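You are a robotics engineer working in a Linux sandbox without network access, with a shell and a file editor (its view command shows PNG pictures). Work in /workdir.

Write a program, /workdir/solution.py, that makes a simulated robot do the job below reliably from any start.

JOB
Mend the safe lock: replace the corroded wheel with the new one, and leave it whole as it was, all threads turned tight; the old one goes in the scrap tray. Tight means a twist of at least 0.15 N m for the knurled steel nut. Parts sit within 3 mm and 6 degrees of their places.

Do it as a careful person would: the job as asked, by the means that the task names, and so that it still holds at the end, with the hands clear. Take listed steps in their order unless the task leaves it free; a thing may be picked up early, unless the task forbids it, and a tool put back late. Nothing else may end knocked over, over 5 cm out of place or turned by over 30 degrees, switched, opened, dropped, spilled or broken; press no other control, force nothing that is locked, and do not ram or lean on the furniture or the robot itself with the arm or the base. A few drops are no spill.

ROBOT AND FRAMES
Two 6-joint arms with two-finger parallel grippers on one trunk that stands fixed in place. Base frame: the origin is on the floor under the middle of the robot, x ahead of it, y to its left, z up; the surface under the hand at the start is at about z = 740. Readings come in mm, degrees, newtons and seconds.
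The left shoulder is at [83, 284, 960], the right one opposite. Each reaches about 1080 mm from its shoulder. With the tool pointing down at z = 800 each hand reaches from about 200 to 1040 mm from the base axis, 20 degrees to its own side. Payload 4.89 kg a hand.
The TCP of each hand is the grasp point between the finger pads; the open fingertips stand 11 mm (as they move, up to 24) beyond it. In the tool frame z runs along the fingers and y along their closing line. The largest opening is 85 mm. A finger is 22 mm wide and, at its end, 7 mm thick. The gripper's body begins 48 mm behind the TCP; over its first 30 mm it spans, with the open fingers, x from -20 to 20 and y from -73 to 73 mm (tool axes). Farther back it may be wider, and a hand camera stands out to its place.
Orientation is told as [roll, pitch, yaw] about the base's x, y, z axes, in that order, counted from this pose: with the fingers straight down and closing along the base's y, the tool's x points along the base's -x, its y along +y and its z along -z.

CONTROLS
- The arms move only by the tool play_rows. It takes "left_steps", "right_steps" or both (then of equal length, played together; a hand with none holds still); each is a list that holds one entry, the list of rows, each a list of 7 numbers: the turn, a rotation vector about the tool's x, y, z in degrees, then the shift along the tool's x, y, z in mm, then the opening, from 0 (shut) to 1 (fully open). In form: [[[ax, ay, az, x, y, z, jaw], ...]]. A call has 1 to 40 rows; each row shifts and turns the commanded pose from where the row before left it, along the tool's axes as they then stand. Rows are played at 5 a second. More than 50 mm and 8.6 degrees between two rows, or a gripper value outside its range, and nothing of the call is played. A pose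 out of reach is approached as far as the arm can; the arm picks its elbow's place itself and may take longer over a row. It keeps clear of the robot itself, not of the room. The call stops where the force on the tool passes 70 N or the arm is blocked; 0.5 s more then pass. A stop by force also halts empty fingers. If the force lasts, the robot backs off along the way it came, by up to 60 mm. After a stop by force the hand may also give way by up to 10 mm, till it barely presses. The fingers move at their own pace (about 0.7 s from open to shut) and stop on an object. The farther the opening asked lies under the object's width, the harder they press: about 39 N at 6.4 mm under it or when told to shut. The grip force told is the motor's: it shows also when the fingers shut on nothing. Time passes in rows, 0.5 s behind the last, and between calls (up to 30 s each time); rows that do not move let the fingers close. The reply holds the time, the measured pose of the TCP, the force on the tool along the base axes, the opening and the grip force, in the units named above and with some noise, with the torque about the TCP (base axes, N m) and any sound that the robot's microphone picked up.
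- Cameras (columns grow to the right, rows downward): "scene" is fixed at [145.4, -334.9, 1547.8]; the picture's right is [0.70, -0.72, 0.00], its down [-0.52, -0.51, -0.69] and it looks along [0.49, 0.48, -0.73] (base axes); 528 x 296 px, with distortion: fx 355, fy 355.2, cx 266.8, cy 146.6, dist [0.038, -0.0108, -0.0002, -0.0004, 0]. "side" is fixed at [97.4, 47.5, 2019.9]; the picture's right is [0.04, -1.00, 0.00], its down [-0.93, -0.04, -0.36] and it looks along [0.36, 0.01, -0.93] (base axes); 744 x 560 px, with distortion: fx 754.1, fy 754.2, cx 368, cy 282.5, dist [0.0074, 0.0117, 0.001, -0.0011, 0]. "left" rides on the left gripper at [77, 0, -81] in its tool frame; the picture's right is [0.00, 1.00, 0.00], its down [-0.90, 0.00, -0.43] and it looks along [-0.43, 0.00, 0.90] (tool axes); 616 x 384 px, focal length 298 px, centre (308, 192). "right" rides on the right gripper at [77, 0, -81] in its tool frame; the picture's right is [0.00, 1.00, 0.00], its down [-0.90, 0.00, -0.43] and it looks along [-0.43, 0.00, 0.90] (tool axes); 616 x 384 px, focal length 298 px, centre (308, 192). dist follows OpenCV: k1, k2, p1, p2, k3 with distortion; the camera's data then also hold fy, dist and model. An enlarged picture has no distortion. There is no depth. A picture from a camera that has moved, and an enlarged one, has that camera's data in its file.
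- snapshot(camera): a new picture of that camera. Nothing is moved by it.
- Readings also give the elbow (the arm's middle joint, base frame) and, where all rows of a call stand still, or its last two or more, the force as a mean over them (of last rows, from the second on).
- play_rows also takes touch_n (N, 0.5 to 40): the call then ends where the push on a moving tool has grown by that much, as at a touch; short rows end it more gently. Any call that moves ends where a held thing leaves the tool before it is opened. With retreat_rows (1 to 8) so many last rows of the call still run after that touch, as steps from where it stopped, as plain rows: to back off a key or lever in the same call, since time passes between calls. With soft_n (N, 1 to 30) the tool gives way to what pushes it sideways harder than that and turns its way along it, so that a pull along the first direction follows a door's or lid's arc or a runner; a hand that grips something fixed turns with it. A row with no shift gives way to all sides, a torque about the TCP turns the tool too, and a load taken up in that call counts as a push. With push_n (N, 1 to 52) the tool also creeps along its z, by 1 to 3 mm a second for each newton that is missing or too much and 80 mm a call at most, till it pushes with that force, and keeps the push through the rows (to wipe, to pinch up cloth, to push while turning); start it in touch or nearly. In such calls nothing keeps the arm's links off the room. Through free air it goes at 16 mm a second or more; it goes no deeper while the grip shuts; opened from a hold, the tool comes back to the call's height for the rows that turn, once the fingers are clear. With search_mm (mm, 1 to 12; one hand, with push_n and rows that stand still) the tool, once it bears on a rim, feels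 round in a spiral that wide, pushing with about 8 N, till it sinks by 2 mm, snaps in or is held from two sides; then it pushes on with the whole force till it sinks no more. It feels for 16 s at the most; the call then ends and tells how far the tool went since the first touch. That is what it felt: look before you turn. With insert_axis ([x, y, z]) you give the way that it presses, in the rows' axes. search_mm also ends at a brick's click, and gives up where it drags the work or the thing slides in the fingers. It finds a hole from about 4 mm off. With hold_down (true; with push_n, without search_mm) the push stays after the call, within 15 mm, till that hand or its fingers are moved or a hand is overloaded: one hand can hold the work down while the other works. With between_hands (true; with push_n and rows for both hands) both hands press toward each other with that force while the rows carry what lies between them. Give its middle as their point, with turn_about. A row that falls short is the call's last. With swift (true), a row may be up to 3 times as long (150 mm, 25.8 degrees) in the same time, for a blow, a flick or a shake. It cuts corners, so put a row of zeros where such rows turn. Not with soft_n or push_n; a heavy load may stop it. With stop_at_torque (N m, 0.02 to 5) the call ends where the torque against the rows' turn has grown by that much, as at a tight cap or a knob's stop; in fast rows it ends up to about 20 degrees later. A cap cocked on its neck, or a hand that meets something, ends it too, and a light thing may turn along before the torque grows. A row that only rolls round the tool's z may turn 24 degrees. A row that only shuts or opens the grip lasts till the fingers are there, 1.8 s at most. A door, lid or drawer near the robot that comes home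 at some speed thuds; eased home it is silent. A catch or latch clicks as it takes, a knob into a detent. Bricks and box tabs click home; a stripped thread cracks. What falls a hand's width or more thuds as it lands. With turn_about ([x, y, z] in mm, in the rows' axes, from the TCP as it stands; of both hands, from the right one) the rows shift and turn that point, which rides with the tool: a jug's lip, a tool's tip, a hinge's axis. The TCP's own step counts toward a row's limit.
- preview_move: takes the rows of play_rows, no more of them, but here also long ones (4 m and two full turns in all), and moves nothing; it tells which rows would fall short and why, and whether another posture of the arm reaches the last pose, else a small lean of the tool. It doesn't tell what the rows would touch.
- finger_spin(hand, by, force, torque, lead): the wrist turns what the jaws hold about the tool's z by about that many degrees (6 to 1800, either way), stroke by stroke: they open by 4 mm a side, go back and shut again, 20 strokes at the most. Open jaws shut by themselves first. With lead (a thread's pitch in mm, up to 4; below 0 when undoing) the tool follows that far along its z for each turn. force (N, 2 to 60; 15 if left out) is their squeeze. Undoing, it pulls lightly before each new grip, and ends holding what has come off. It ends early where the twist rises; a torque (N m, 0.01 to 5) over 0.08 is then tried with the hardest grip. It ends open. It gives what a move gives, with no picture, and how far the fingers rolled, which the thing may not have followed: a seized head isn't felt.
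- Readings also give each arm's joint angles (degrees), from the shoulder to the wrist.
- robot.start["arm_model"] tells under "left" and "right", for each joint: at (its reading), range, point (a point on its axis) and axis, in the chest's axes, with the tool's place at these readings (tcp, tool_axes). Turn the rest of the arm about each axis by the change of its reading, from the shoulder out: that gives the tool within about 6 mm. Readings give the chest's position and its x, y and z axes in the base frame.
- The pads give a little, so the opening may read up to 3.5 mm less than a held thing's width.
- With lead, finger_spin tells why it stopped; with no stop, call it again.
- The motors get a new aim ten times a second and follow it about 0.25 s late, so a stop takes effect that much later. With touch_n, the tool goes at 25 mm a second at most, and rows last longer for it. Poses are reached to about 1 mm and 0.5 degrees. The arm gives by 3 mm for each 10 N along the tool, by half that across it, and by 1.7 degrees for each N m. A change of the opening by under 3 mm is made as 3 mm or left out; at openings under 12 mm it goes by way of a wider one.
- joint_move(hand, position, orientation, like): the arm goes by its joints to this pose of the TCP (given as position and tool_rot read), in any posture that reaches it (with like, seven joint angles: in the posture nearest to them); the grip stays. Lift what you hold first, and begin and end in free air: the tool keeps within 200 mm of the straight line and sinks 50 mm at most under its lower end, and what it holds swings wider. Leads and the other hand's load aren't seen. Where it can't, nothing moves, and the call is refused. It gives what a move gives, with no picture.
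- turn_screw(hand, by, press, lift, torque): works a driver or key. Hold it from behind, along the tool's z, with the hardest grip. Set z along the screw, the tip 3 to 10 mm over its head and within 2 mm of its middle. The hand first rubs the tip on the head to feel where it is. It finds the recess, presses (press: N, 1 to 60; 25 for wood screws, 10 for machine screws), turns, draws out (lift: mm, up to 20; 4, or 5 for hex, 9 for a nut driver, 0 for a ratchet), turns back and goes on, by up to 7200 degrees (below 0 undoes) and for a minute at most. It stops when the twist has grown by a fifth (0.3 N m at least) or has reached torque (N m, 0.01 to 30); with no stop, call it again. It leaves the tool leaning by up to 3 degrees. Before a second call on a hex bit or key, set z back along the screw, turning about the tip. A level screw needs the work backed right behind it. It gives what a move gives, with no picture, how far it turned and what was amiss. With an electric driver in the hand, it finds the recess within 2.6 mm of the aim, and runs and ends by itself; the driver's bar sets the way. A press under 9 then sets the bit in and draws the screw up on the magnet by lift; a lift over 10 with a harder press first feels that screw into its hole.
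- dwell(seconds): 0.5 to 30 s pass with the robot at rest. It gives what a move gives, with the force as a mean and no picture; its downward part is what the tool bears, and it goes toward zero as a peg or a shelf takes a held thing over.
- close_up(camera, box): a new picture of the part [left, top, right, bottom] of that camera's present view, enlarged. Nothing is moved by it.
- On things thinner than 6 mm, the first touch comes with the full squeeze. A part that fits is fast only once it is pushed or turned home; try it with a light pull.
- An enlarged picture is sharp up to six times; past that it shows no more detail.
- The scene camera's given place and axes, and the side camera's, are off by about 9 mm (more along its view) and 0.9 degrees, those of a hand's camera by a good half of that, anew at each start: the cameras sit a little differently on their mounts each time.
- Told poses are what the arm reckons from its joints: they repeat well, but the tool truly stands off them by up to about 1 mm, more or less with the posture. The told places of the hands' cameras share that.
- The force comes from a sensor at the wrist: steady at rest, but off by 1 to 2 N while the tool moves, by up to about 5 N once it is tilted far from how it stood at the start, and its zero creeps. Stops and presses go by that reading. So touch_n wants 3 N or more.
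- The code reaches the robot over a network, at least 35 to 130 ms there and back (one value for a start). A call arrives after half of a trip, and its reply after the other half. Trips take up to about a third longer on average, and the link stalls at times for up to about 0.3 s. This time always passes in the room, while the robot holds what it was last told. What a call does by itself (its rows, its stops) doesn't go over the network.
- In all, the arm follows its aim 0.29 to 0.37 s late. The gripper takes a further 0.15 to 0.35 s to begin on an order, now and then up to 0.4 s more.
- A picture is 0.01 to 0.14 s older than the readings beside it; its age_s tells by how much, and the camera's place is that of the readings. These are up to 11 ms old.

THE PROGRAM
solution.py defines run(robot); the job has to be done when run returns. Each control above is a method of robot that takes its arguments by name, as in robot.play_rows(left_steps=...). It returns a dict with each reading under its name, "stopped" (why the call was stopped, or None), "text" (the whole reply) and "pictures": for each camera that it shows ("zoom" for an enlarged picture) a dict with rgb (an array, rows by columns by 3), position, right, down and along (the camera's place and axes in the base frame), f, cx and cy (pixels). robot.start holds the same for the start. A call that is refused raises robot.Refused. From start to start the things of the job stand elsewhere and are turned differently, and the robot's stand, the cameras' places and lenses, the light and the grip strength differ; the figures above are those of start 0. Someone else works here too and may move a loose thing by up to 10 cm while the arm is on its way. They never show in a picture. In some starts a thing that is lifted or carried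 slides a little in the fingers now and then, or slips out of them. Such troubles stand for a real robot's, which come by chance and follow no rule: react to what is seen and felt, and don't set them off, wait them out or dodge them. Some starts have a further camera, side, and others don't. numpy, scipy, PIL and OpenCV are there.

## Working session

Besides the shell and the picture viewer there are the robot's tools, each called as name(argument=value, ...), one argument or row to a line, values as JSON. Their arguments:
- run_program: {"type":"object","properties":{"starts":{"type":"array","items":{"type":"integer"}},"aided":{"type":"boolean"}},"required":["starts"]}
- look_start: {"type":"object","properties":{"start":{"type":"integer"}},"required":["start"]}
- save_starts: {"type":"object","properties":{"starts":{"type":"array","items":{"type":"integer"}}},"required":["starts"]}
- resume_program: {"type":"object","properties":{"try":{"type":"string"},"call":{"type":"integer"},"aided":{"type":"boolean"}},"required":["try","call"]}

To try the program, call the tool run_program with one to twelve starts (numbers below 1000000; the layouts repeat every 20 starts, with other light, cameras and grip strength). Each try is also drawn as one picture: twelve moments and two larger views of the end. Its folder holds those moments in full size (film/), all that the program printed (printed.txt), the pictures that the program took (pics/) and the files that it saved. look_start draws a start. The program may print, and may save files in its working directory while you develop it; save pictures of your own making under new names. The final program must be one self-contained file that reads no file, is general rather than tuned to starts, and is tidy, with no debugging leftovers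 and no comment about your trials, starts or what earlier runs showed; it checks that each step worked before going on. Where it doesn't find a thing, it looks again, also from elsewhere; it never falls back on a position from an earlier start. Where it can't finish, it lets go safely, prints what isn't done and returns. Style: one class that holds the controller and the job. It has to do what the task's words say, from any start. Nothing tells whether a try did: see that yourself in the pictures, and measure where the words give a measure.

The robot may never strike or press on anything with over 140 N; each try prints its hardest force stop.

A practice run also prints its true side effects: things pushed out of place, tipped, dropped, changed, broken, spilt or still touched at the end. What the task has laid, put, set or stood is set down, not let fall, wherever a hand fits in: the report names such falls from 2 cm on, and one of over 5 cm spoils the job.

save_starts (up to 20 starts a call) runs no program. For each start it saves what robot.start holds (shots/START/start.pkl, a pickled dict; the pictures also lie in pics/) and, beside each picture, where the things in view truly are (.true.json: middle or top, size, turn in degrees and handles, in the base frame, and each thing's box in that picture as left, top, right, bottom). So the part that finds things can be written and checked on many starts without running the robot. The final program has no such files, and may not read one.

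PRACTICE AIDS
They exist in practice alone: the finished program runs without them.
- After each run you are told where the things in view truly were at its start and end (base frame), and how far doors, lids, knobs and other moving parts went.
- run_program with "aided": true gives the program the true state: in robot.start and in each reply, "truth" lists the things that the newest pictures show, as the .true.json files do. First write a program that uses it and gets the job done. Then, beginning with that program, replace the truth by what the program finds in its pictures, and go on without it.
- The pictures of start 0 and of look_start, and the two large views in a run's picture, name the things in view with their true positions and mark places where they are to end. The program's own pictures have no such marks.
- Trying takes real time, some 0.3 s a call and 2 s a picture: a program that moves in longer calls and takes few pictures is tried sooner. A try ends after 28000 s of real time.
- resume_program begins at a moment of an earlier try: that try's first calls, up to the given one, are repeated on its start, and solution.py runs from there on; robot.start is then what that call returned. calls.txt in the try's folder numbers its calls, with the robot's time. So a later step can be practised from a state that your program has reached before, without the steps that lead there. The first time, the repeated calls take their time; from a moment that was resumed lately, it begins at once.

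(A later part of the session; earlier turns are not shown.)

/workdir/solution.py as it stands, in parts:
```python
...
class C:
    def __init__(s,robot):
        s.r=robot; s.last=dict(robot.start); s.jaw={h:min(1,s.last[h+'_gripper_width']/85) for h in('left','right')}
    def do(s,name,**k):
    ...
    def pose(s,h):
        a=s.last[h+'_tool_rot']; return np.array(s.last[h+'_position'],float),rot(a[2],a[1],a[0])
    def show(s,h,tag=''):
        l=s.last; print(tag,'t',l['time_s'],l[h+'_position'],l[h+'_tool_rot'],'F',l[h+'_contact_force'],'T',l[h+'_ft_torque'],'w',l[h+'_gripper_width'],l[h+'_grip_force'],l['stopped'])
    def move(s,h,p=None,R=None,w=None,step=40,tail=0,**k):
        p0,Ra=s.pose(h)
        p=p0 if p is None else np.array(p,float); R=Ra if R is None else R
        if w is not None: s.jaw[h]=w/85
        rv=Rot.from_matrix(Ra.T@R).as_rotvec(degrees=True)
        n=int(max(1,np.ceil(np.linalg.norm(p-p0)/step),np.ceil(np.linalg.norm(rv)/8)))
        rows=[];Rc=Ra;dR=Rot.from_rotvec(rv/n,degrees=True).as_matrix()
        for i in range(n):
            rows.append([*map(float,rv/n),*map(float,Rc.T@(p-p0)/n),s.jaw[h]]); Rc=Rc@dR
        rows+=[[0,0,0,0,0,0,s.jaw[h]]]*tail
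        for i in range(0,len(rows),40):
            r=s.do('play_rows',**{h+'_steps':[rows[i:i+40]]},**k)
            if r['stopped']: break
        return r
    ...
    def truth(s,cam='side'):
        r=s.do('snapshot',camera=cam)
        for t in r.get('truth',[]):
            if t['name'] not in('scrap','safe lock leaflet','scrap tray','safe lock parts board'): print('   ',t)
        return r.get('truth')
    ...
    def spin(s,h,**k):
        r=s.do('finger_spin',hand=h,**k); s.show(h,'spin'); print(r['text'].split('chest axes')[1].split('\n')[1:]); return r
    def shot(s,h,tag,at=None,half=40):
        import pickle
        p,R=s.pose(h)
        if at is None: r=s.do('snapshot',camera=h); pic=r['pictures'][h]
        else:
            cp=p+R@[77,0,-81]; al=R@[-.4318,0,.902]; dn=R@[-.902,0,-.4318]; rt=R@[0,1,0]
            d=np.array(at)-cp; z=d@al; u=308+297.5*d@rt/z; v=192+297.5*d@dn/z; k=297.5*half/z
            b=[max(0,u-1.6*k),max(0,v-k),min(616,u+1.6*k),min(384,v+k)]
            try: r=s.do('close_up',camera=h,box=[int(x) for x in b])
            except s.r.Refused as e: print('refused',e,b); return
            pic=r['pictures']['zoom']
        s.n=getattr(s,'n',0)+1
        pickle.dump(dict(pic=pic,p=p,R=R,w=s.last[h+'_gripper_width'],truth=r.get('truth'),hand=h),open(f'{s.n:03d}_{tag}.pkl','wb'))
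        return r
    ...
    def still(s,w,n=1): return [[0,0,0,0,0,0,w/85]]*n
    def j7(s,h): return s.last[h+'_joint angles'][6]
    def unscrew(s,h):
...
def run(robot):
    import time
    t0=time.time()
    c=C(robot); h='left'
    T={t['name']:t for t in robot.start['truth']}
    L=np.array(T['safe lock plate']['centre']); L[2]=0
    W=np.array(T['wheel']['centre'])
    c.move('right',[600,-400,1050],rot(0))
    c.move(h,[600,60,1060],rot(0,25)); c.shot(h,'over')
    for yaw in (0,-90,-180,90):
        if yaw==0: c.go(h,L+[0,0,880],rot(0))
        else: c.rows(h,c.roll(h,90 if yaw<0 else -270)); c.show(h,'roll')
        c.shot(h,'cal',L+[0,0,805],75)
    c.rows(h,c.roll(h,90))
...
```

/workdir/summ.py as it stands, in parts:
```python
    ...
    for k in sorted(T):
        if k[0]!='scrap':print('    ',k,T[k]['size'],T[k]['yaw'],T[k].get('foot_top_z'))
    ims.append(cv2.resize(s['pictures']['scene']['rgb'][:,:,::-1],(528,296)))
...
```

View /workdir/pics/m.png

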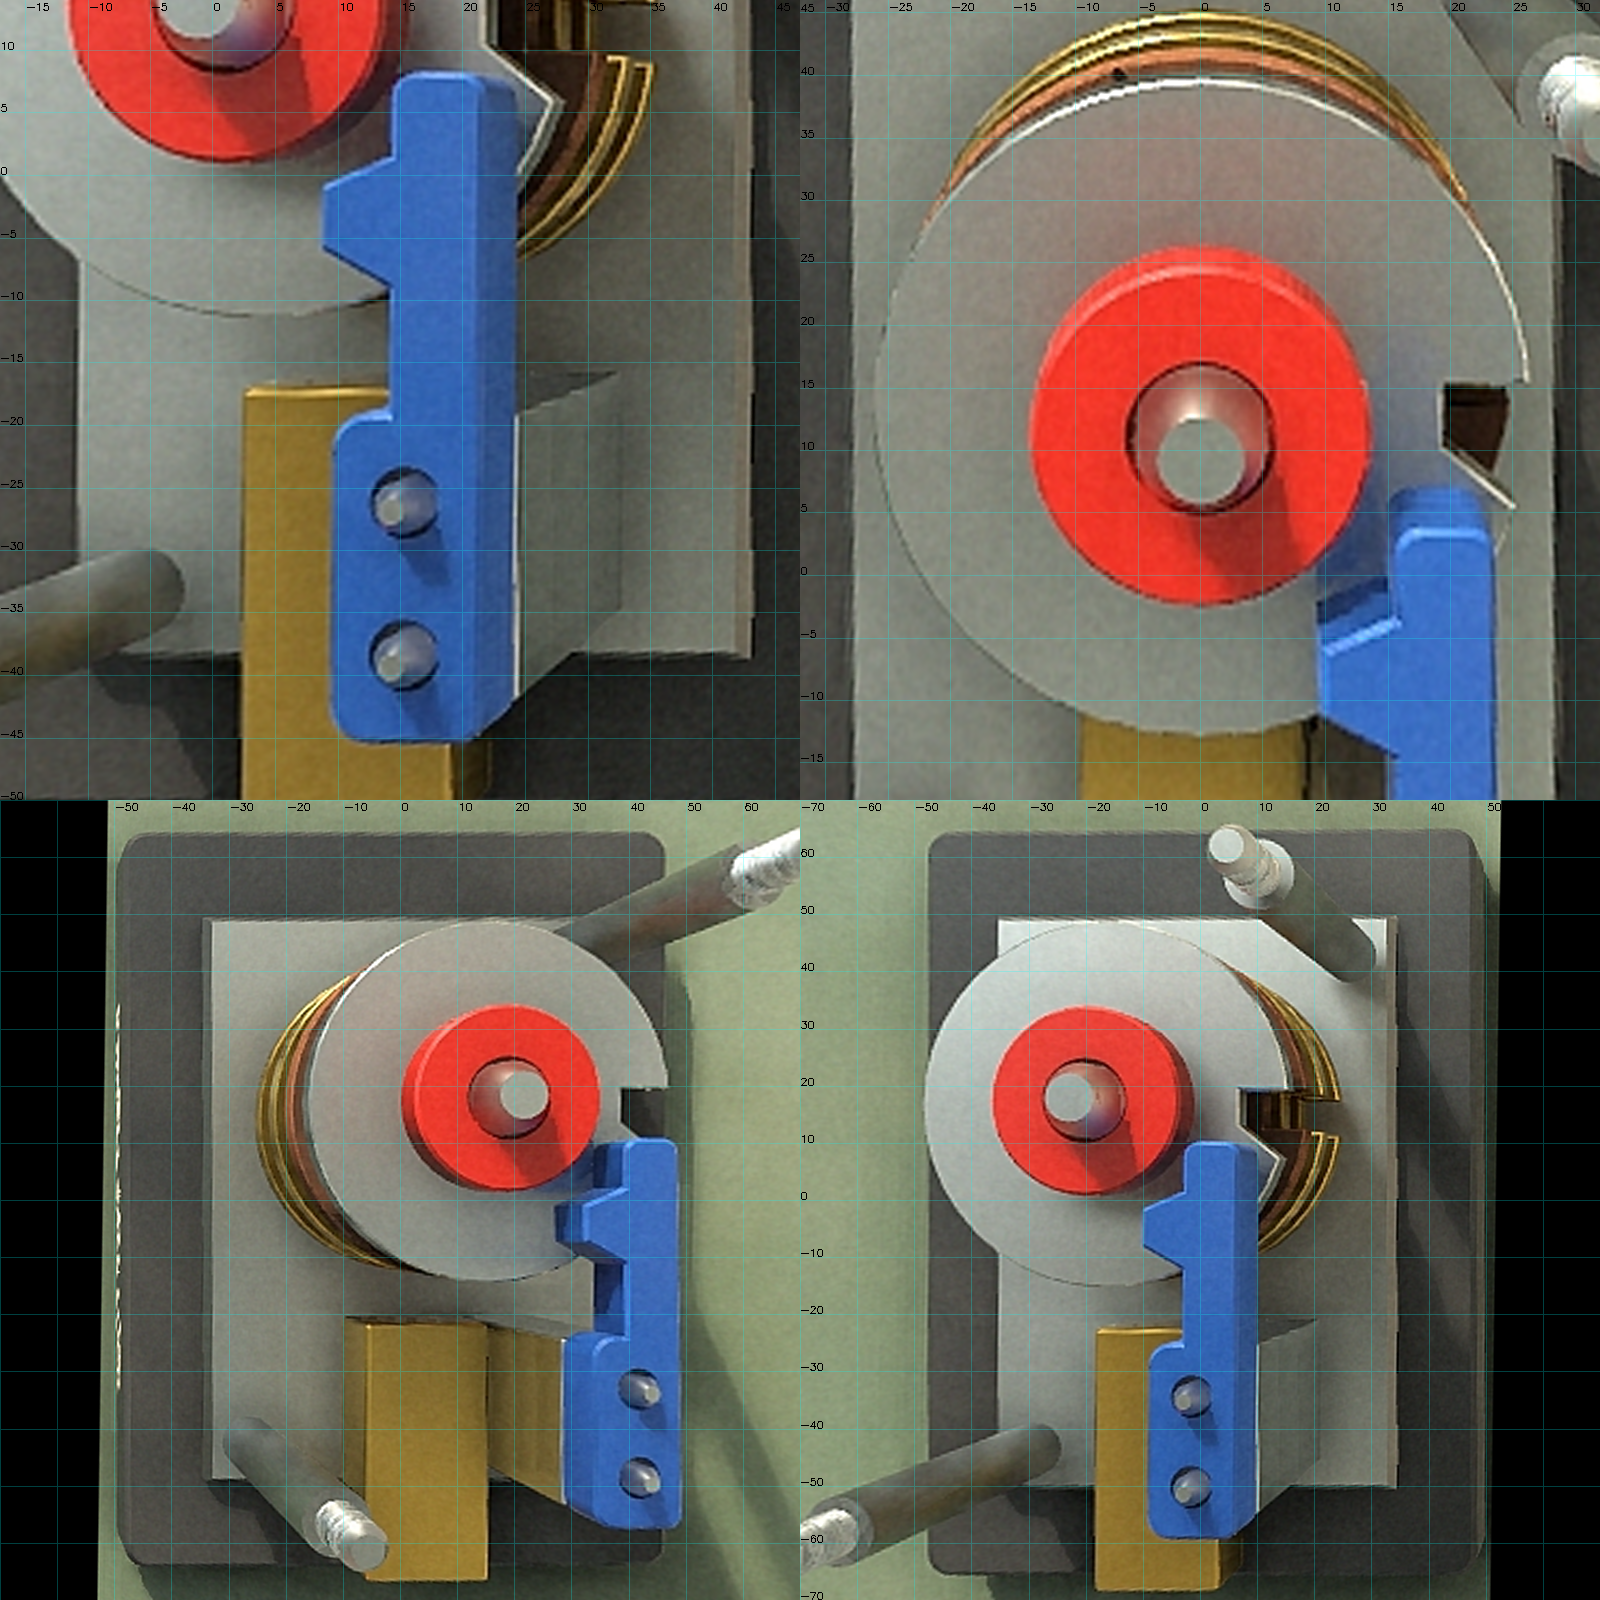

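```bash
cd /workdir; cat > dev/aided.py <<'E'
import numpy as np, cv2, pickle, time, traceback
from scipy.spatial.transform import Rotation as Rot
def log(*a):
    with open("log.txt","a") as f: f.write(" ".join(map(str,a))+"\n")
R0=np.diag([-1.,1,-1])
def rot(yaw,pitch=0,roll=0): return Rot.from_euler('xyz',[roll,pitch,yaw],degrees=True).as_matrix()@R0
def rz(a): return Rot.from_euler('z',a,degrees=True).as_matrix()
class Lost(Exception): pass
class C:
    def __init__(s,robot):
        s.r=robot; s.last=dict(robot.start); s.h='left'; s.n=0
        s.jaw={h:85 for h in('left','right')}; s.aim={h:s.pose(h) for h in s.jaw}
    def do(s,name,**k):
        r=getattr(s.r,name)(**k); s.last.update(r)
        if name not in('snapshot','close_up'):
            l=s.last;h=s.h
            log('  ',name[:6],{a:b for a,b in k.items() if 'steps' not in a and a!='hand'},'t',l['time_s'],l[h+'_position'],l[h+'_tool_rot'],'F',l[h+'_contact_force'],'T',l[h+'_ft_torque'],'w',l[h+'_gripper_width'],l[h+'_grip_force'],[x[:70] for x in r['text'].split('chest axes')[1].split('\n')[1:]],[(a,r[a]) for a in r if 'sound' in a or 'heard' in a])
        return r
    def pose(s,h=None):
        h=h or s.h; a=s.last[h+'_tool_rot']; return np.array(s.last[h+'_position'],float),rot(a[2],a[1],a[0])
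    def play(s,rows,**k):
        h=s.h
        for i in range(0,len(rows),40):
            part=[[float(x) for x in r] for r in rows[i:i+40]]
            r=s.do('play_rows',**{h+'_steps':[part]},**k)
            p,R=s.aim[h]
            for q in part: p=p+R@q[3:6]; R=R@Rot.from_rotvec(q[:3],degrees=True).as_matrix()
            s.jaw[h]=part[-1][6]*85
            if r['stopped'] or 'push_n' in k:
                m=s.pose()
                if 'measured one' in (r['stopped'] or '') or 'stop_at_torque' in k and r['stopped']: p,R=m
                else: p=np.r_[p[:2],m[0][2]]
            s.aim[h]=p,R
            if r['stopped']:
                if 'left the tool' in r['stopped']: raise Lost()
                break
        return r
    def move(s,p=None,R=None,w=None,step=40,**k):
        p0,Ra=s.aim[s.h]
        p=p0 if p is None else np.array(p,float); R=Ra if R is None else R
        w=s.jaw[s.h] if w is None else w
        rv=Rot.from_matrix(Ra.T@R).as_rotvec(degrees=True)
        n=int(max(1,np.ceil(np.linalg.norm(p-p0)/step),np.ceil(np.linalg.norm(rv)/8)))
        rows=[];Rc=Ra;dR=Rot.from_rotvec(rv/n,degrees=True).as_matrix()
        for i in range(n):
            rows.append([*(rv/n),*(Rc.T@(p-p0)/n),w/85]); Rc=Rc@dR
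        return s.play(rows,**k)
    def z(s,z,**k): return s.move(np.r_[s.aim[s.h][0][:2],z],**k)
    def travel(s,p,yaw,w=None,z=850):
        z=max(z,p[2])
        if s.aim[s.h][0][2]<z-1: s.z(z,step=15)
        s.move([p[0],p[1],z],rot(yaw),w)
        if p[2]<z-1: s.z(p[2],step=20)
    def roll(s,deg,dz=0,w=0,per=23.9):
        n=int(max(1,np.ceil(abs(deg)/per))); return [[0,0,deg/n,0,0,dz/n,w/85]]*n
    def still(s,w,n=1): return [[0,0,0,0,0,0,w/85]]*n
    def j7(s): return s.last[s.h+'_joint angles'][6]
    def unwind(s,yaw=0): s.play(s.roll(s.j7()-s.last[s.h+'_joint angles'][0]-yaw,w=s.jaw[s.h]))
    def shot(s,tag,at=None,half=40):
        h=s.h; p,R=s.pose()
        if at is None: r=s.do('snapshot',camera=h); pic=r['pictures'][h]
        else:
            cp=p+R@[77,0,-81]; al=R@[-.4318,0,.902]; dn=R@[-.902,0,-.4318]; rt=R@[0,1,0]
            d=np.array(at)-cp; z=d@al; u=308+297.5*d@rt/z; v=192+297.5*d@dn/z; k=297.5*half/z
            b=[max(0,u-1.6*k),max(0,v-k),min(616,u+1.6*k),min(384,v+k)]
            r=s.do('close_up',camera=h,box=[int(x) for x in b]); pic=r['pictures']['zoom']
        s.n+=1; log('shot',s.n,tag,[(t['name'][-9:],t['centre'],t['yaw'],t['tilt']) for t in r['truth'] if 'centre' in t and at is not None and np.linalg.norm(np.array(t['centre'])-at)<25])
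        pickle.dump(dict(pic=pic,p=p,R=R,w=s.last[h+'_gripper_width'],truth=r.get('truth'),hand=h),open(f'{s.n:03d}_{tag}.pkl','wb'))
        return r['truth']
    def true(s,T,name,near=None):
        c=[t for t in T if t['name']==name]
        if near is not None: c.sort(key=lambda t:np.linalg.norm(np.array(t['centre'])-near))
        t=c[0]; yaw=(t['yaw']+90+180)%360-180
        p=np.array([*t['centre'][:2],t['foot_top_z'][0]])
        if 'arm' in name: p+=rz(yaw)@[.7,-13.5,0]
        return p,yaw
    def lockshot(s,tag,half=70):
        T=s.shot(tag,s.L+[0,0,45],half); s.L,s.Ly=s.true(T,'safe lock plate'); return T
    def seat(s,d): return s.L+rz(s.Ly)@d
    def pick(s,name,p,yaw,w,dz,g=0,touch=False,half=40,round_=False):
        log('PICK',name)
        for i in range(3):
            s.travel(p+[0,0,dz+25],g+(0 if round_ else yaw),w)
            q,yaw=s.true(s.shot('pick_'+name.split()[-1],p+[0,0,dz-20],half),name,p)
            d=np.linalg.norm(q-p); p=q
            if d<4: break
            log('MOVED',name,d)
        s.move(p+[0,0,dz+(4 if touch else 14)],rot(g+(0 if round_ else yaw)))
        if touch:
            s.z(p[2]+dz-5,step=1.2,touch_n=4); s.z(s.pose()[0][2]+1.3)
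        else: s.z(p[2]+dz,step=4,touch_n=5)
    def lay(s,name,p,dz,yaw,w,half=40,z=850):
        log('LAY',name)
        s.z(z,step=8); s.shot('held_'+name.split()[-1],s.pose()[0]-[0,0,20],half)
        s.travel(p+[0,0,dz+6],yaw,z=z); s.z(p[2]+dz-6,step=1.5,touch_n=4); s.play(s.still(w)); s.z(p[2]+dz+15)
        s.shot('laid_'+name.split()[-1],p+[0,0,dz-20],half)
    def put(s,name,d,dz,hover,g,w,half=40,release=True):
        log('PUT',name)
        z=max(850,s.seat(d)[2]+dz+hover); s.z(z,step=10)
        s.travel(s.seat(d)+[0,0,dz+hover],s.Ly+g,z=z)
        s.lockshot('target_'+name.split()[-1],100 if 'cover' in name else 70)
        q,yaw=s.true(s.shot('put_'+name.split()[-1],s.pose()[0]-[0,0,20],half),name,s.pose()[0]-[0,0,dz])
        off=q-s.pose()[0]; log('inhand',off,yaw)
        if np.linalg.norm(off+[0,0,dz])>2.5: log('SLID')
        if np.linalg.norm(off[:2])<1.2: off[:2]=0
        t=s.seat(d)-off
        s.move(t+[0,0,hover-3])
        s.z(t[2]-4,step=3 if 'cover' in name else 1.5,touch_n=6); log('depth left',s.pose()[0][2]-t[2])
        if release:
            s.play(s.still(w)); s.z(max(850,t[2]+25),step=15); s.lockshot('done_'+name.split()[-1])
    def unscrew(s):
        for i in range(10):
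            s.play(s.roll(s.j7()+165,w=30)+s.still(0))
            s.play(s.roll(-330,-330/360))
            if i>=5:
                r=s.z(s.aim[s.h][0][2]+4,step=1,touch_n=4)
                if not r['stopped']: return True
            s.play(s.still(30))
    def screw(s,k):
        s.play(s.roll(330,330/360),push_n=5)
        for i in range(10):
            r=s.z(s.aim[s.h][0][2]+5,step=1,touch_n=6 if i==0 else 4) if i<1 else None
            s.play(s.still(30)+s.roll(s.j7()-165,w=30)+s.still(0))
            r=s.play(s.roll(330,330/360,per=23.9 if i<3 else 12),stop_at_torque=.1)
            if r['stopped']: break
        s.play(s.still(0,3)); s.shot('seated',s.pose()[0]-[0,0,20],70)
        s.play(s.still(30)+s.roll(s.j7()-60,w=30)+s.still(30,3))
        if k:
            s.play(s.still(0,3))
            for i in range(12):
                s.play(s.roll(4,per=2)+s.still(0,2))
                if abs(s.last[s.h+'_ft_torque'][2])>.27: break
            s.play(s.still(30,3))
        else:
            s.do('finger_spin',hand=s.h,by=180,force=30,torque=.25,lead=1.0); s.aim[s.h]=s.pose()
        s.z(850,w=32); s.unwind(); s.lockshot('done_nut')
    def around(s,tag,half,zs):
        for yaw,z in zip((90,0,-90,-178) if s.h=='left' else (-90,0,90,178),zs):
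            s.move(s.L+[0,0,z],rot(yaw),85); s.lockshot(tag,half)
        s.move(R=rot(0))
    def job(s):
        T=s.r.start['truth']
        s.L,s.Ly=s.true(T,'safe lock plate'); W,Wy=s.true(T,'wheel'); Tr,_=s.true(T,'scrap tray')
        s.move([620,330,1060],rot(0,25)); s.shot('over')
        s.h='right'; s.move([660,-130,1060],rot(0,25)); s.shot('over')
        s.around('cal',75,(110,150,110,150)); s.move([600,-400,1000],rot(0))
        s.h='left'; s.move([600,60,1060],rot(0,10)); s.shot('over')
        s.around('cal',75,(110,150,110,150))
        N='knurled steel nut';Cv='safe lock cover';A='blue drop arm';D='drive cam';X='corroded wheel'
        studs=([-27,-42,62],[27,42,62]); L0=s.L.copy()
        park={0:L0+[-175,-45,0],1:L0+[-175,25,0],Cv:L0+[-270,-20,0],A:L0+[-105,-55,0],D:L0+[-105,30,0]}
        for k in (0,1):
            s.pick(N,s.seat(studs[k]),0,34,26.5,round_=True,half=60); s.unscrew(); s.z(850); s.unwind()
            s.lay(N,park[k],26.5,0,34,22)
        s.pick(Cv,s.seat([0,0,12]),s.Ly,38,76.5,half=70); s.play(s.still(0)); s.lay(Cv,park[Cv],76.5,0,38,70,z=897)
        s.travel(s.L+[0,0,110],0,85); s.lockshot('open')
        s.pick(A,s.seat([16.5,-32,46]),s.Ly,22,26,g=-90); s.play(s.still(0)); s.lay(A,park[A],26,-90,22,35)
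        s.move(w=70,R=rot(0)); s.shot('geo_arm',park[A]+[0,13,4],25)
        s.pick(D,s.seat([0,14,42]),s.Ly,34,28,touch=True); s.play(s.still(0)); s.lay(D,park[D],28,0,34,35)
        s.z(830); s.move(w=85,R=rot(-120)); s.shot('geo_cam',park[D]+[0,0,4],35)
        s.z(900); s.move([550,400,1000],rot(0))
        s.h='right'; s.pick(X,s.seat([0,14,33]),s.Ly,34,28,touch=True); s.play(s.still(0))
        s.z(850,step=8); s.travel(Tr+[30,0,140],0); Tr,_=s.true(s.shot('tray'),'scrap tray')
        s.lay(X,Tr+[0,0,3],28,0,34,35); s.z(850,w=85); s.shot('intray'); s.move([600,-400,1000],rot(0))
        s.h='left'; s.move(s.L+[0,0,120]); s.around('bare',60,(105,105,105,105))
        s.pick('wheel',W,Wy,34,28,touch=True); s.play(s.still(0)); s.put('wheel',[0,14,33],28,30,0,34,35)
        s.pick(D,park[D],0,34,28,touch=True); s.play(s.still(0)); s.put(D,[0,14,42],28,21,0,34,35)
        s.pick(A,park[A],0,22,26,g=-90); s.play(s.still(0)); s.put(A,[16.5,-32,46],26,19,-90,22,35)
        s.move([600,60,1060],rot(0,10),85); s.shot('over')
        s.pick(Cv,park[Cv],0,38,76.5,half=70); s.play(s.still(0)); s.put(Cv,[0,0,12],76.5,68,0,38,70)
        for k in (1,0):
            s.pick(N,park[k],0,34,26.5,round_=True,half=25); s.play(s.still(0))
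            s.put(N,studs[k],26.5,17,120,34,22,release=False); s.screw(k)
        s.z(950)
def run(robot):
    t0=time.time(); s=C(robot)
    try: s.job()
    except Lost:
        log('LOST'); s.shot('lost'); s.play(s.still(0,5)); s.z(900); s.move([600,s.L[1],1040],rot(0,10),85); log(s.shot('lost'))
    except Exception: log(traceback.format_exc())
    log('real',time.time()-t0)
E
cp dev/aided.py solution.py
```

```text
(no output)
```

run_program(
  starts=[0,1,2,4,5,7,8,9],
  aided=true,
)

```text
start 0: the program ran to its end; ended at 215 s after 98 calls; force stops 0; side effects: none; picture: runs/007_start0/film.png
truly, at the start (base frame, mm): wheel middle [512.0, 248.0, 761.0], turned -107.0 degrees; safe lock cover middle [635.0, 20.0, 784.0], turned -90.0 degrees; knurled steel nut middle [662.0, 62.0, 809.0], turned -90.0 degrees; knurled steel nut middle [608.0, -22.0, 809.0], turned -90.0 degrees; scrap top [546.0, -200.0, 744.0], turned -65.0 degrees; scrap tray middle [546.0, -200.0, 752.0], turned -65.0 degrees; safe lock parts board middle [596.0, 301.0, 748.0], turned -107.0 degrees; safe lock plate middle [635.0, 20.0, 775.0], turned -90.0 degrees; safe lock leaflet middle [865.0, 20.0, 873.0], turned -90.0 degrees
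truly, at the end (base frame, mm): wheel middle [512.0, 248.0, 761.0], turned -107.0 degrees; safe lock cover middle [635.0, 20.0, 784.0], turned -90.0 degrees; knurled steel nut middle [574.0, 54.0, 746.0], turned -83.0 degrees; knurled steel nut middle [459.0, -25.0, 746.0], turned -76.0 degrees; scrap top [546.0, -200.0, 744.0], turned -65.0 degrees; safe lock plate middle [635.0, 20.0, 775.0], turned -90.0 degrees; scrap tray middle [546.0, -200.0, 752.0], turned -65.0 degrees; safe lock leaflet middle [865.0, 20.0, 873.0], turned -90.0 degrees; safe lock parts board middle [596.0, 301.0, 748.0], turned -107.0 degrees

start 1: the program ran to its end; ended at 423 s after 268 calls; force stops 0; side effects: none; picture: runs/007_start1/film.png
truly, at the start (base frame, mm): wheel middle [573.0, 139.0, 761.0], turned -102.0 degrees; safe lock cover middle [735.0, -80.0, 784.0], turned -90.0 degrees; knurled steel nut middle [762.0, -38.0, 809.0], turned -90.0 degrees; knurled steel nut middle [708.0, -122.0, 809.0], turned -90.0 degrees; scrap top [734.0, -285.0, 744.0], turned -58.0 degrees; scrap tray middle [734.0, -285.0, 752.0], turned -58.0 degrees; safe lock parts board middle [652.0, 199.0, 748.0], turned -102.0 degrees; safe lock plate middle [735.0, -80.0, 775.0], turned -90.0 degrees
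truly, at the end (base frame, mm): wheel middle [735.0, -66.0, 777.0], turned -90.0 degrees; safe lock cover middle [735.0, -81.0, 784.0], turned -90.0 degrees; knurled steel nut middle [560.0, -55.0, 746.0], turned -74.0 degrees; knurled steel nut middle [559.0, -125.0, 746.0], turned -75.0 degrees; corroded wheel middle [735.0, -285.0, 748.0], turned -89.0 degrees; scrap top [734.0, -285.0, 744.0], turned -58.0 degrees; scrap tray middle [734.0, -285.0, 752.0], turned -58.0 degrees; safe lock plate middle [735.0, -80.0, 775.0], turned -90.0 degrees; safe lock parts board middle [652.0, 199.0, 748.0], turned -102.0 degrees; safe lock leaflet middle [972.0, -133.0, 873.0], turned -91.0 degrees

start 2: the program ran to its end; ended at 733 s after 350 calls; force stops 0; side effects: none; picture: runs/007_start2/film.png
truly, at the start (base frame, mm): wheel middle [541.0, 236.0, 761.0], turned -89.0 degrees; safe lock cover middle [685.0, 70.0, 784.0], turned -90.0 degrees; knurled steel nut middle [712.0, 112.0, 809.0], turned -90.0 degrees; knurled steel nut middle [658.0, 28.0, 809.0], turned -90.0 degrees; scrap top [675.0, -123.0, 744.0], turned -127.0 degrees; safe lock parts board middle [605.0, 313.0, 748.0], turned -89.0 degrees; scrap tray middle [675.0, -123.0, 752.0], turned -127.0 degrees; safe lock leaflet middle [897.0, 112.0, 873.0], turned -86.0 degrees; safe lock plate middle [685.0, 70.0, 775.0], turned -90.0 degrees
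truly, at the end (base frame, mm): wheel middle [685.0, 83.0, 759.0], turned -90.0 degrees; wheel middle [685.0, 83.0, 768.0], turned -90.0 degrees; wheel middle [684.0, 83.0, 777.0], turned -90.0 degrees; drive cam middle [685.0, 83.0, 786.0], turned -87.0 degrees; blue drop arm middle [686.0, 52.0, 784.0], turned -109.0 degrees; safe lock cover middle [683.0, 68.0, 795.0], turned -89.0 degrees; knurled steel nut middle [708.0, 108.0, 820.0], turned -32.0 degrees; knurled steel nut middle [509.0, 25.0, 746.0], turned -77.0 degrees; corroded wheel middle [675.0, -122.0, 748.0], turned -90.0 degrees; scrap top [675.0, -123.0, 744.0], turned -127.0 degrees; scrap tray middle [675.0, -123.0, 752.0], turned -127.0 degrees; safe lock plate middle [684.0, 69.0, 775.0], turned -90.0 degrees; safe lock leaflet middle [897.0, 112.0, 873.0], turned -86.0 degrees

start 4: the program ran to its end; ended at 650 s after 334 calls; force stops 0; side effects: none; picture: runs/007_start4/film.png
truly, at the start (base frame, mm): wheel middle [493.0, 208.0, 761.0], turned -82.0 degrees; safe lock cover middle [635.0, 20.0, 784.0], turned -90.0 degrees; knurled steel nut middle [662.0, 62.0, 809.0], turned -90.0 degrees; knurled steel nut middle [608.0, -22.0, 809.0], turned -90.0 degrees; scrap top [638.0, -196.0, 744.0], turned -123.0 degrees; scrap tray middle [638.0, -196.0, 752.0], turned -123.0 degrees; safe lock plate middle [635.0, 20.0, 775.0], turned -90.0 degrees; safe lock parts board middle [547.0, 291.0, 748.0], turned -82.0 degrees; safe lock leaflet middle [867.0, 37.0, 873.0], turned -86.0 degrees
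truly, at the end (base frame, mm): wheel middle [634.0, 31.0, 759.0], turned -91.0 degrees; wheel middle [634.0, 31.0, 768.0], turned -91.0 degrees; wheel middle [634.0, 31.0, 777.0], turned -90.0 degrees; drive cam middle [634.0, 31.0, 786.0], turned -90.0 degrees; blue drop arm middle [649.0, -2.0, 790.0], turned -92.0 degrees; safe lock cover middle [633.0, 16.0, 784.0], turned -91.0 degrees; knurled steel nut middle [661.0, 59.0, 809.0], turned 10.0 degrees; knurled steel nut middle [606.0, -25.0, 809.0], turned -90.0 degrees; corroded wheel middle [638.0, -195.0, 748.0], turned -90.0 degrees; scrap top [638.0, -196.0, 744.0], turned -123.0 degrees; safe lock plate middle [634.0, 17.0, 775.0], turned -90.0 degrees; scrap tray middle [638.0, -196.0, 752.0], turned -123.0 degrees; safe lock leaflet middle [867.0, 37.0, 873.0], turned -86.0 degrees; safe lock parts board middle [547.0, 291.0, 748.0], turned -82.0 degrees

start 5: the program ran to its end; ended at 703 s after 341 calls; force stops 0; side effects: none; picture: runs/007_start5/film.png
truly, at the start (base frame, mm): wheel middle [521.0, 237.0, 761.0], turned -101.0 degrees; safe lock cover middle [635.0, 70.0, 784.0], turned -90.0 degrees; knurled steel nut middle [662.0, 112.0, 809.0], turned -90.0 degrees; knurled steel nut middle [608.0, 28.0, 809.0], turned -90.0 degrees; scrap top [548.0, -137.0, 744.0], turned -102.0 degrees; scrap tray middle [548.0, -137.0, 752.0], turned -102.0 degrees; safe lock parts board middle [599.0, 298.0, 748.0], turned -101.0 degrees; safe lock plate middle [635.0, 70.0, 775.0], turned -90.0 degrees
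truly, at the end (base frame, mm):

start 7: the program ran to its end; ended at 635 s after 330 calls; force stops 0; side effects: none; picture: runs/007_start7/film.png
truly, at the start (base frame, mm): wheel middle [563.0, 204.0, 761.0], turned -88.0 degrees; safe lock cover middle [635.0, 70.0, 784.0], turned -90.0 degrees; knurled steel nut middle [662.0, 112.0, 809.0], turned -90.0 degrees; knurled steel nut middle [608.0, 28.0, 809.0], turned -90.0 degrees; scrap top [592.0, -122.0, 744.0], turned -53.0 degrees; scrap tray middle [592.0, -122.0, 752.0], turned -53.0 degrees; safe lock parts board middle [625.0, 281.0, 748.0], turned -88.0 degrees; safe lock plate middle [635.0, 70.0, 775.0], turned -90.0 degrees
truly, at the end (base frame, mm): wheel middle [636.0, 83.0, 759.0], turned -89.0 degrees; wheel middle [636.0, 83.0, 768.0], turned -89.0 degrees; wheel middle [636.0, 83.0, 777.0], turned -89.0 degrees; drive cam middle [636.0, 83.0, 786.0], turned -89.0 degrees; blue drop arm middle [652.0, 51.0, 790.0], turned -89.0 degrees; safe lock cover middle [636.0, 69.0, 784.0], turned -89.0 degrees; knurled steel nut middle [662.0, 112.0, 809.0], turned 11.0 degrees; knurled steel nut middle [610.0, 27.0, 809.0], turned -147.0 degrees; corroded wheel middle [593.0, -123.0, 748.0], turned -89.0 degrees; scrap top [592.0, -122.0, 744.0], turned -53.0 degrees; safe lock plate middle [636.0, 69.0, 775.0], turned -89.0 degrees; scrap tray middle [592.0, -122.0, 752.0], turned -53.0 degrees; safe lock leaflet middle [871.0, 107.0, 873.0], turned -87.0 degrees; safe lock parts board middle [625.0, 281.0, 748.0], turned -88.0 degrees

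start 8: the program ran to its end; ended at 127 s after 61 calls; force stops 0; side effects: none; picture: runs/007_start8/film.png
truly, at the start (base frame, mm): wheel middle [592.0, 167.0, 761.0], turned -91.0 degrees; safe lock cover middle [735.0, -30.0, 784.0], turned -90.0 degrees; knurled steel nut middle [762.0, 12.0, 809.0], turned -90.0 degrees; knurled steel nut middle [708.0, -72.0, 809.0], turned -90.0 degrees; scrap top [673.0, -242.0, 744.0], turned -123.0 degrees; safe lock parts board middle [659.0, 241.0, 748.0], turned -91.0 degrees; scrap tray middle [673.0, -242.0, 752.0], turned -123.0 degrees; safe lock plate middle [735.0, -30.0, 775.0], turned -90.0 degrees
truly, at the end (base frame, mm): wheel middle [592.0, 167.0, 761.0], turned -91.0 degrees; safe lock cover middle [735.0, -30.0, 784.0], turned -90.0 degrees; knurled steel nut middle [762.0, 12.0, 809.0], turned -90.0 degrees; knurled steel nut middle [590.0, -140.0, 746.0], turned 97.0 degrees; scrap top [673.0, -242.0, 744.0], turned -123.0 degrees; scrap tray middle [673.0, -242.0, 752.0], turned -123.0 degrees; safe lock plate middle [735.0, -30.0, 775.0], turned -90.0 degrees; safe lock parts board middle [659.0, 241.0, 748.0], turned -91.0 degrees; safe lock leaflet middle [980.0, -24.0, 873.0], turned -91.0 degrees

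start 9: the program ran to its end; ended at 645 s after 334 calls; force stops 0; side effects: none; picture: runs/007_start9/film.png
truly, at the start (base frame, mm): wheel middle [563.0, 145.0, 761.0], turned -93.0 degrees; safe lock cover middle [685.0, -30.0, 784.0], turned -90.0 degrees; knurled steel nut middle [712.0, 12.0, 809.0], turned -90.0 degrees; knurled steel nut middle [658.0, -72.0, 809.0], turned -90.0 degrees; scrap top [665.0, -206.0, 744.0], turned -123.0 degrees; safe lock parts board middle [631.0, 217.0, 748.0], turned -93.0 degrees; scrap tray middle [665.0, -206.0, 752.0], turned -123.0 degrees; safe lock plate middle [685.0, -30.0, 775.0], turned -90.0 degrees
truly, at the end (base frame, mm): wheel middle [685.0, -15.0, 759.0], turned -90.0 degrees; wheel middle [685.0, -15.0, 768.0], turned -90.0 degrees; wheel middle [685.0, -15.0, 777.0], turned -91.0 degrees; drive cam middle [685.0, -15.0, 786.0], turned -90.0 degrees; blue drop arm middle [700.0, -47.0, 790.0], turned -90.0 degrees; safe lock cover middle [685.0, -29.0, 784.0], turned -90.0 degrees; knurled steel nut middle [712.0, 13.0, 809.0], turned 25.0 degrees; knurled steel nut middle [658.0, -70.0, 809.0], turned 31.0 degrees; corroded wheel middle [666.0, -205.0, 748.0], turned -89.0 degrees; scrap top [665.0, -206.0, 744.0], turned -123.0 degrees; safe lock plate middle [685.0, -29.0, 775.0], turned -90.0 degrees; scrap tray middle [665.0, -206.0, 752.0], turned -123.0 degrees; safe lock leaflet middle [895.0, -86.0, 873.0], turned -86.0 degrees; safe lock parts board middle [631.0, 217.0, 748.0], turned -93.0 degrees
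```

```bash
cd /workdir; for d in runs/007*; do echo $d; grep -E "^(inhand|SLID|MOVED|LOST|depth|real|Trace|PUT)" $d/log.txt | cut -c1-40 | tr '\n' ';'; echo; done
```

```text
runs/007_start0
LOST;real 395.1164562702179;
runs/007_start1
PUT wheel;inhand [ -1.    0.3 -28.2] 0.0;depth left -0.10000000000002274;PUT drive cam;inhand [ -0.6   0.  -28.3] 0.0;depth left -0.599999999999909;MOVED blue drop arm 74.6481078125896;PUT blue drop arm;inhand [  0.    0.5 -25.9] 0.0;depth left 10.899999999999977;PUT safe lock cover;inhand [ -1.4   0.4 -77.5] 0.0;depth left -0.20000000000004547;PUT knurled steel nut;LOST;real 615.7607338428497;
runs/007_start2
PUT wheel;inhand [ -0.4  -0.3 -27.6] 0.0;depth left 22.199999999999932;PUT drive cam;inhand [  2.   -0.6 -28.2] 0.0;depth left 5.2999999999999545;PUT blue drop arm;inhand [ -0.3357141   -1.01016057 -27.2 ;depth left 10.699999999999932;PUT safe lock cover;inhand [  2.2  -0.1 -77.5] 0.0;depth left 13.0;PUT knurled steel nut;inhand [ -1.8   1.6 -27. ] 118.0;depth left 11.799999999999955;PUT knurled steel nut;inhand [ 22.9  95.7 -36. ] 58.0;SLID;depth left -0.6000000000000227;real 1182.4574799537659;
runs/007_start4
PUT wheel;inhand [  0.7   0.4 -27.6] 0.0;depth left 0.2999999999999545;PUT drive cam;inhand [  2.1   0.3 -27. ] 1.0;depth left 0.5;PUT blue drop arm;inhand [  0.6  -0.6 -26.7] 0.0;depth left 10.899999999999977;PUT safe lock cover;inhand [  2.8  -0.1 -76.8] 0.0;SLID;depth left 0.20000000000004547;PUT knurled steel nut;inhand [ -1.2   2.3 -27.2] 124.0;SLID;depth left 6.2999999999999545;PUT knurled steel nut;inhand [  0.4  -0.8 -26.6] 135.0;depth left 8.699999999999932;real 1145.0775229930878;
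runs/007_start5
PUT wheel;inhand [  0.5   0.2 -27.5] 0.0;depth left 16.0;PUT drive cam;inhand [  0.9   0.  -27.4] 0.0;depth left 6.899999999999977;PUT blue drop arm;inhand [  0.2   1.6 -26.7] 0.0;depth left 10.299999999999955;PUT safe lock cover;inhand [ -0.5   0.6 -78.1] 0.0;depth left -0.5;PUT knurled steel nut;inhand [  0.4   0.5 -26.8] 120.0;depth left 6.600000000000023;PUT knurled steel nut;inhand [  0.6  -0.1 -27.1] 137.0;depth left 8.699999999999932;Traceback (most recent call last):;real 1052.8882732391357;
runs/007_start7
PUT wheel;inhand [ -0.4   0.4 -28.3] 0.0;depth left -0.5;PUT drive cam;inhand [ -0.6  -0.2 -27.6] 0.0;depth left 0.2999999999999545;PUT blue drop arm;inhand [  0.5   0.5 -26.9] 0.0;depth left -0.39999999999997726;PUT safe lock cover;inhand [ -1.2  -0.2 -78.2] 0.0;depth left 9.099999999999909;PUT knurled steel nut;inhand [  1.   -1.2 -27. ] 120.0;depth left 6.7999999999999545;PUT knurled steel nut;inhand [  0.4  -0.6 -26.1] 137.0;depth left 8.600000000000023;real 1137.927943944931;
runs/007_start8
LOST;real 208.51317501068115;
runs/007_start9
PUT wheel;inhand [ -1.   -0.4 -28.1] 0.0;depth left -0.6000000000000227;PUT drive cam;inhand [  0.   -0.1 -27.9] 0.0;depth left -0.2999999999999545;PUT blue drop arm;inhand [  1.    0.5 -25.7] 0.0;depth left 0.0;PUT safe lock cover;inhand [ -0.2  -0.1 -76.1] 0.0;depth left -0.39999999999997726;PUT knurled steel nut;inhand [  0.7  -1.6 -26.1] 127.0;depth left 6.5;PUT knurled steel nut;inhand [  0.6  -1.1 -27.2] 135.0;depth left 5.7999999999999545;real 1182.1888072490692;
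```

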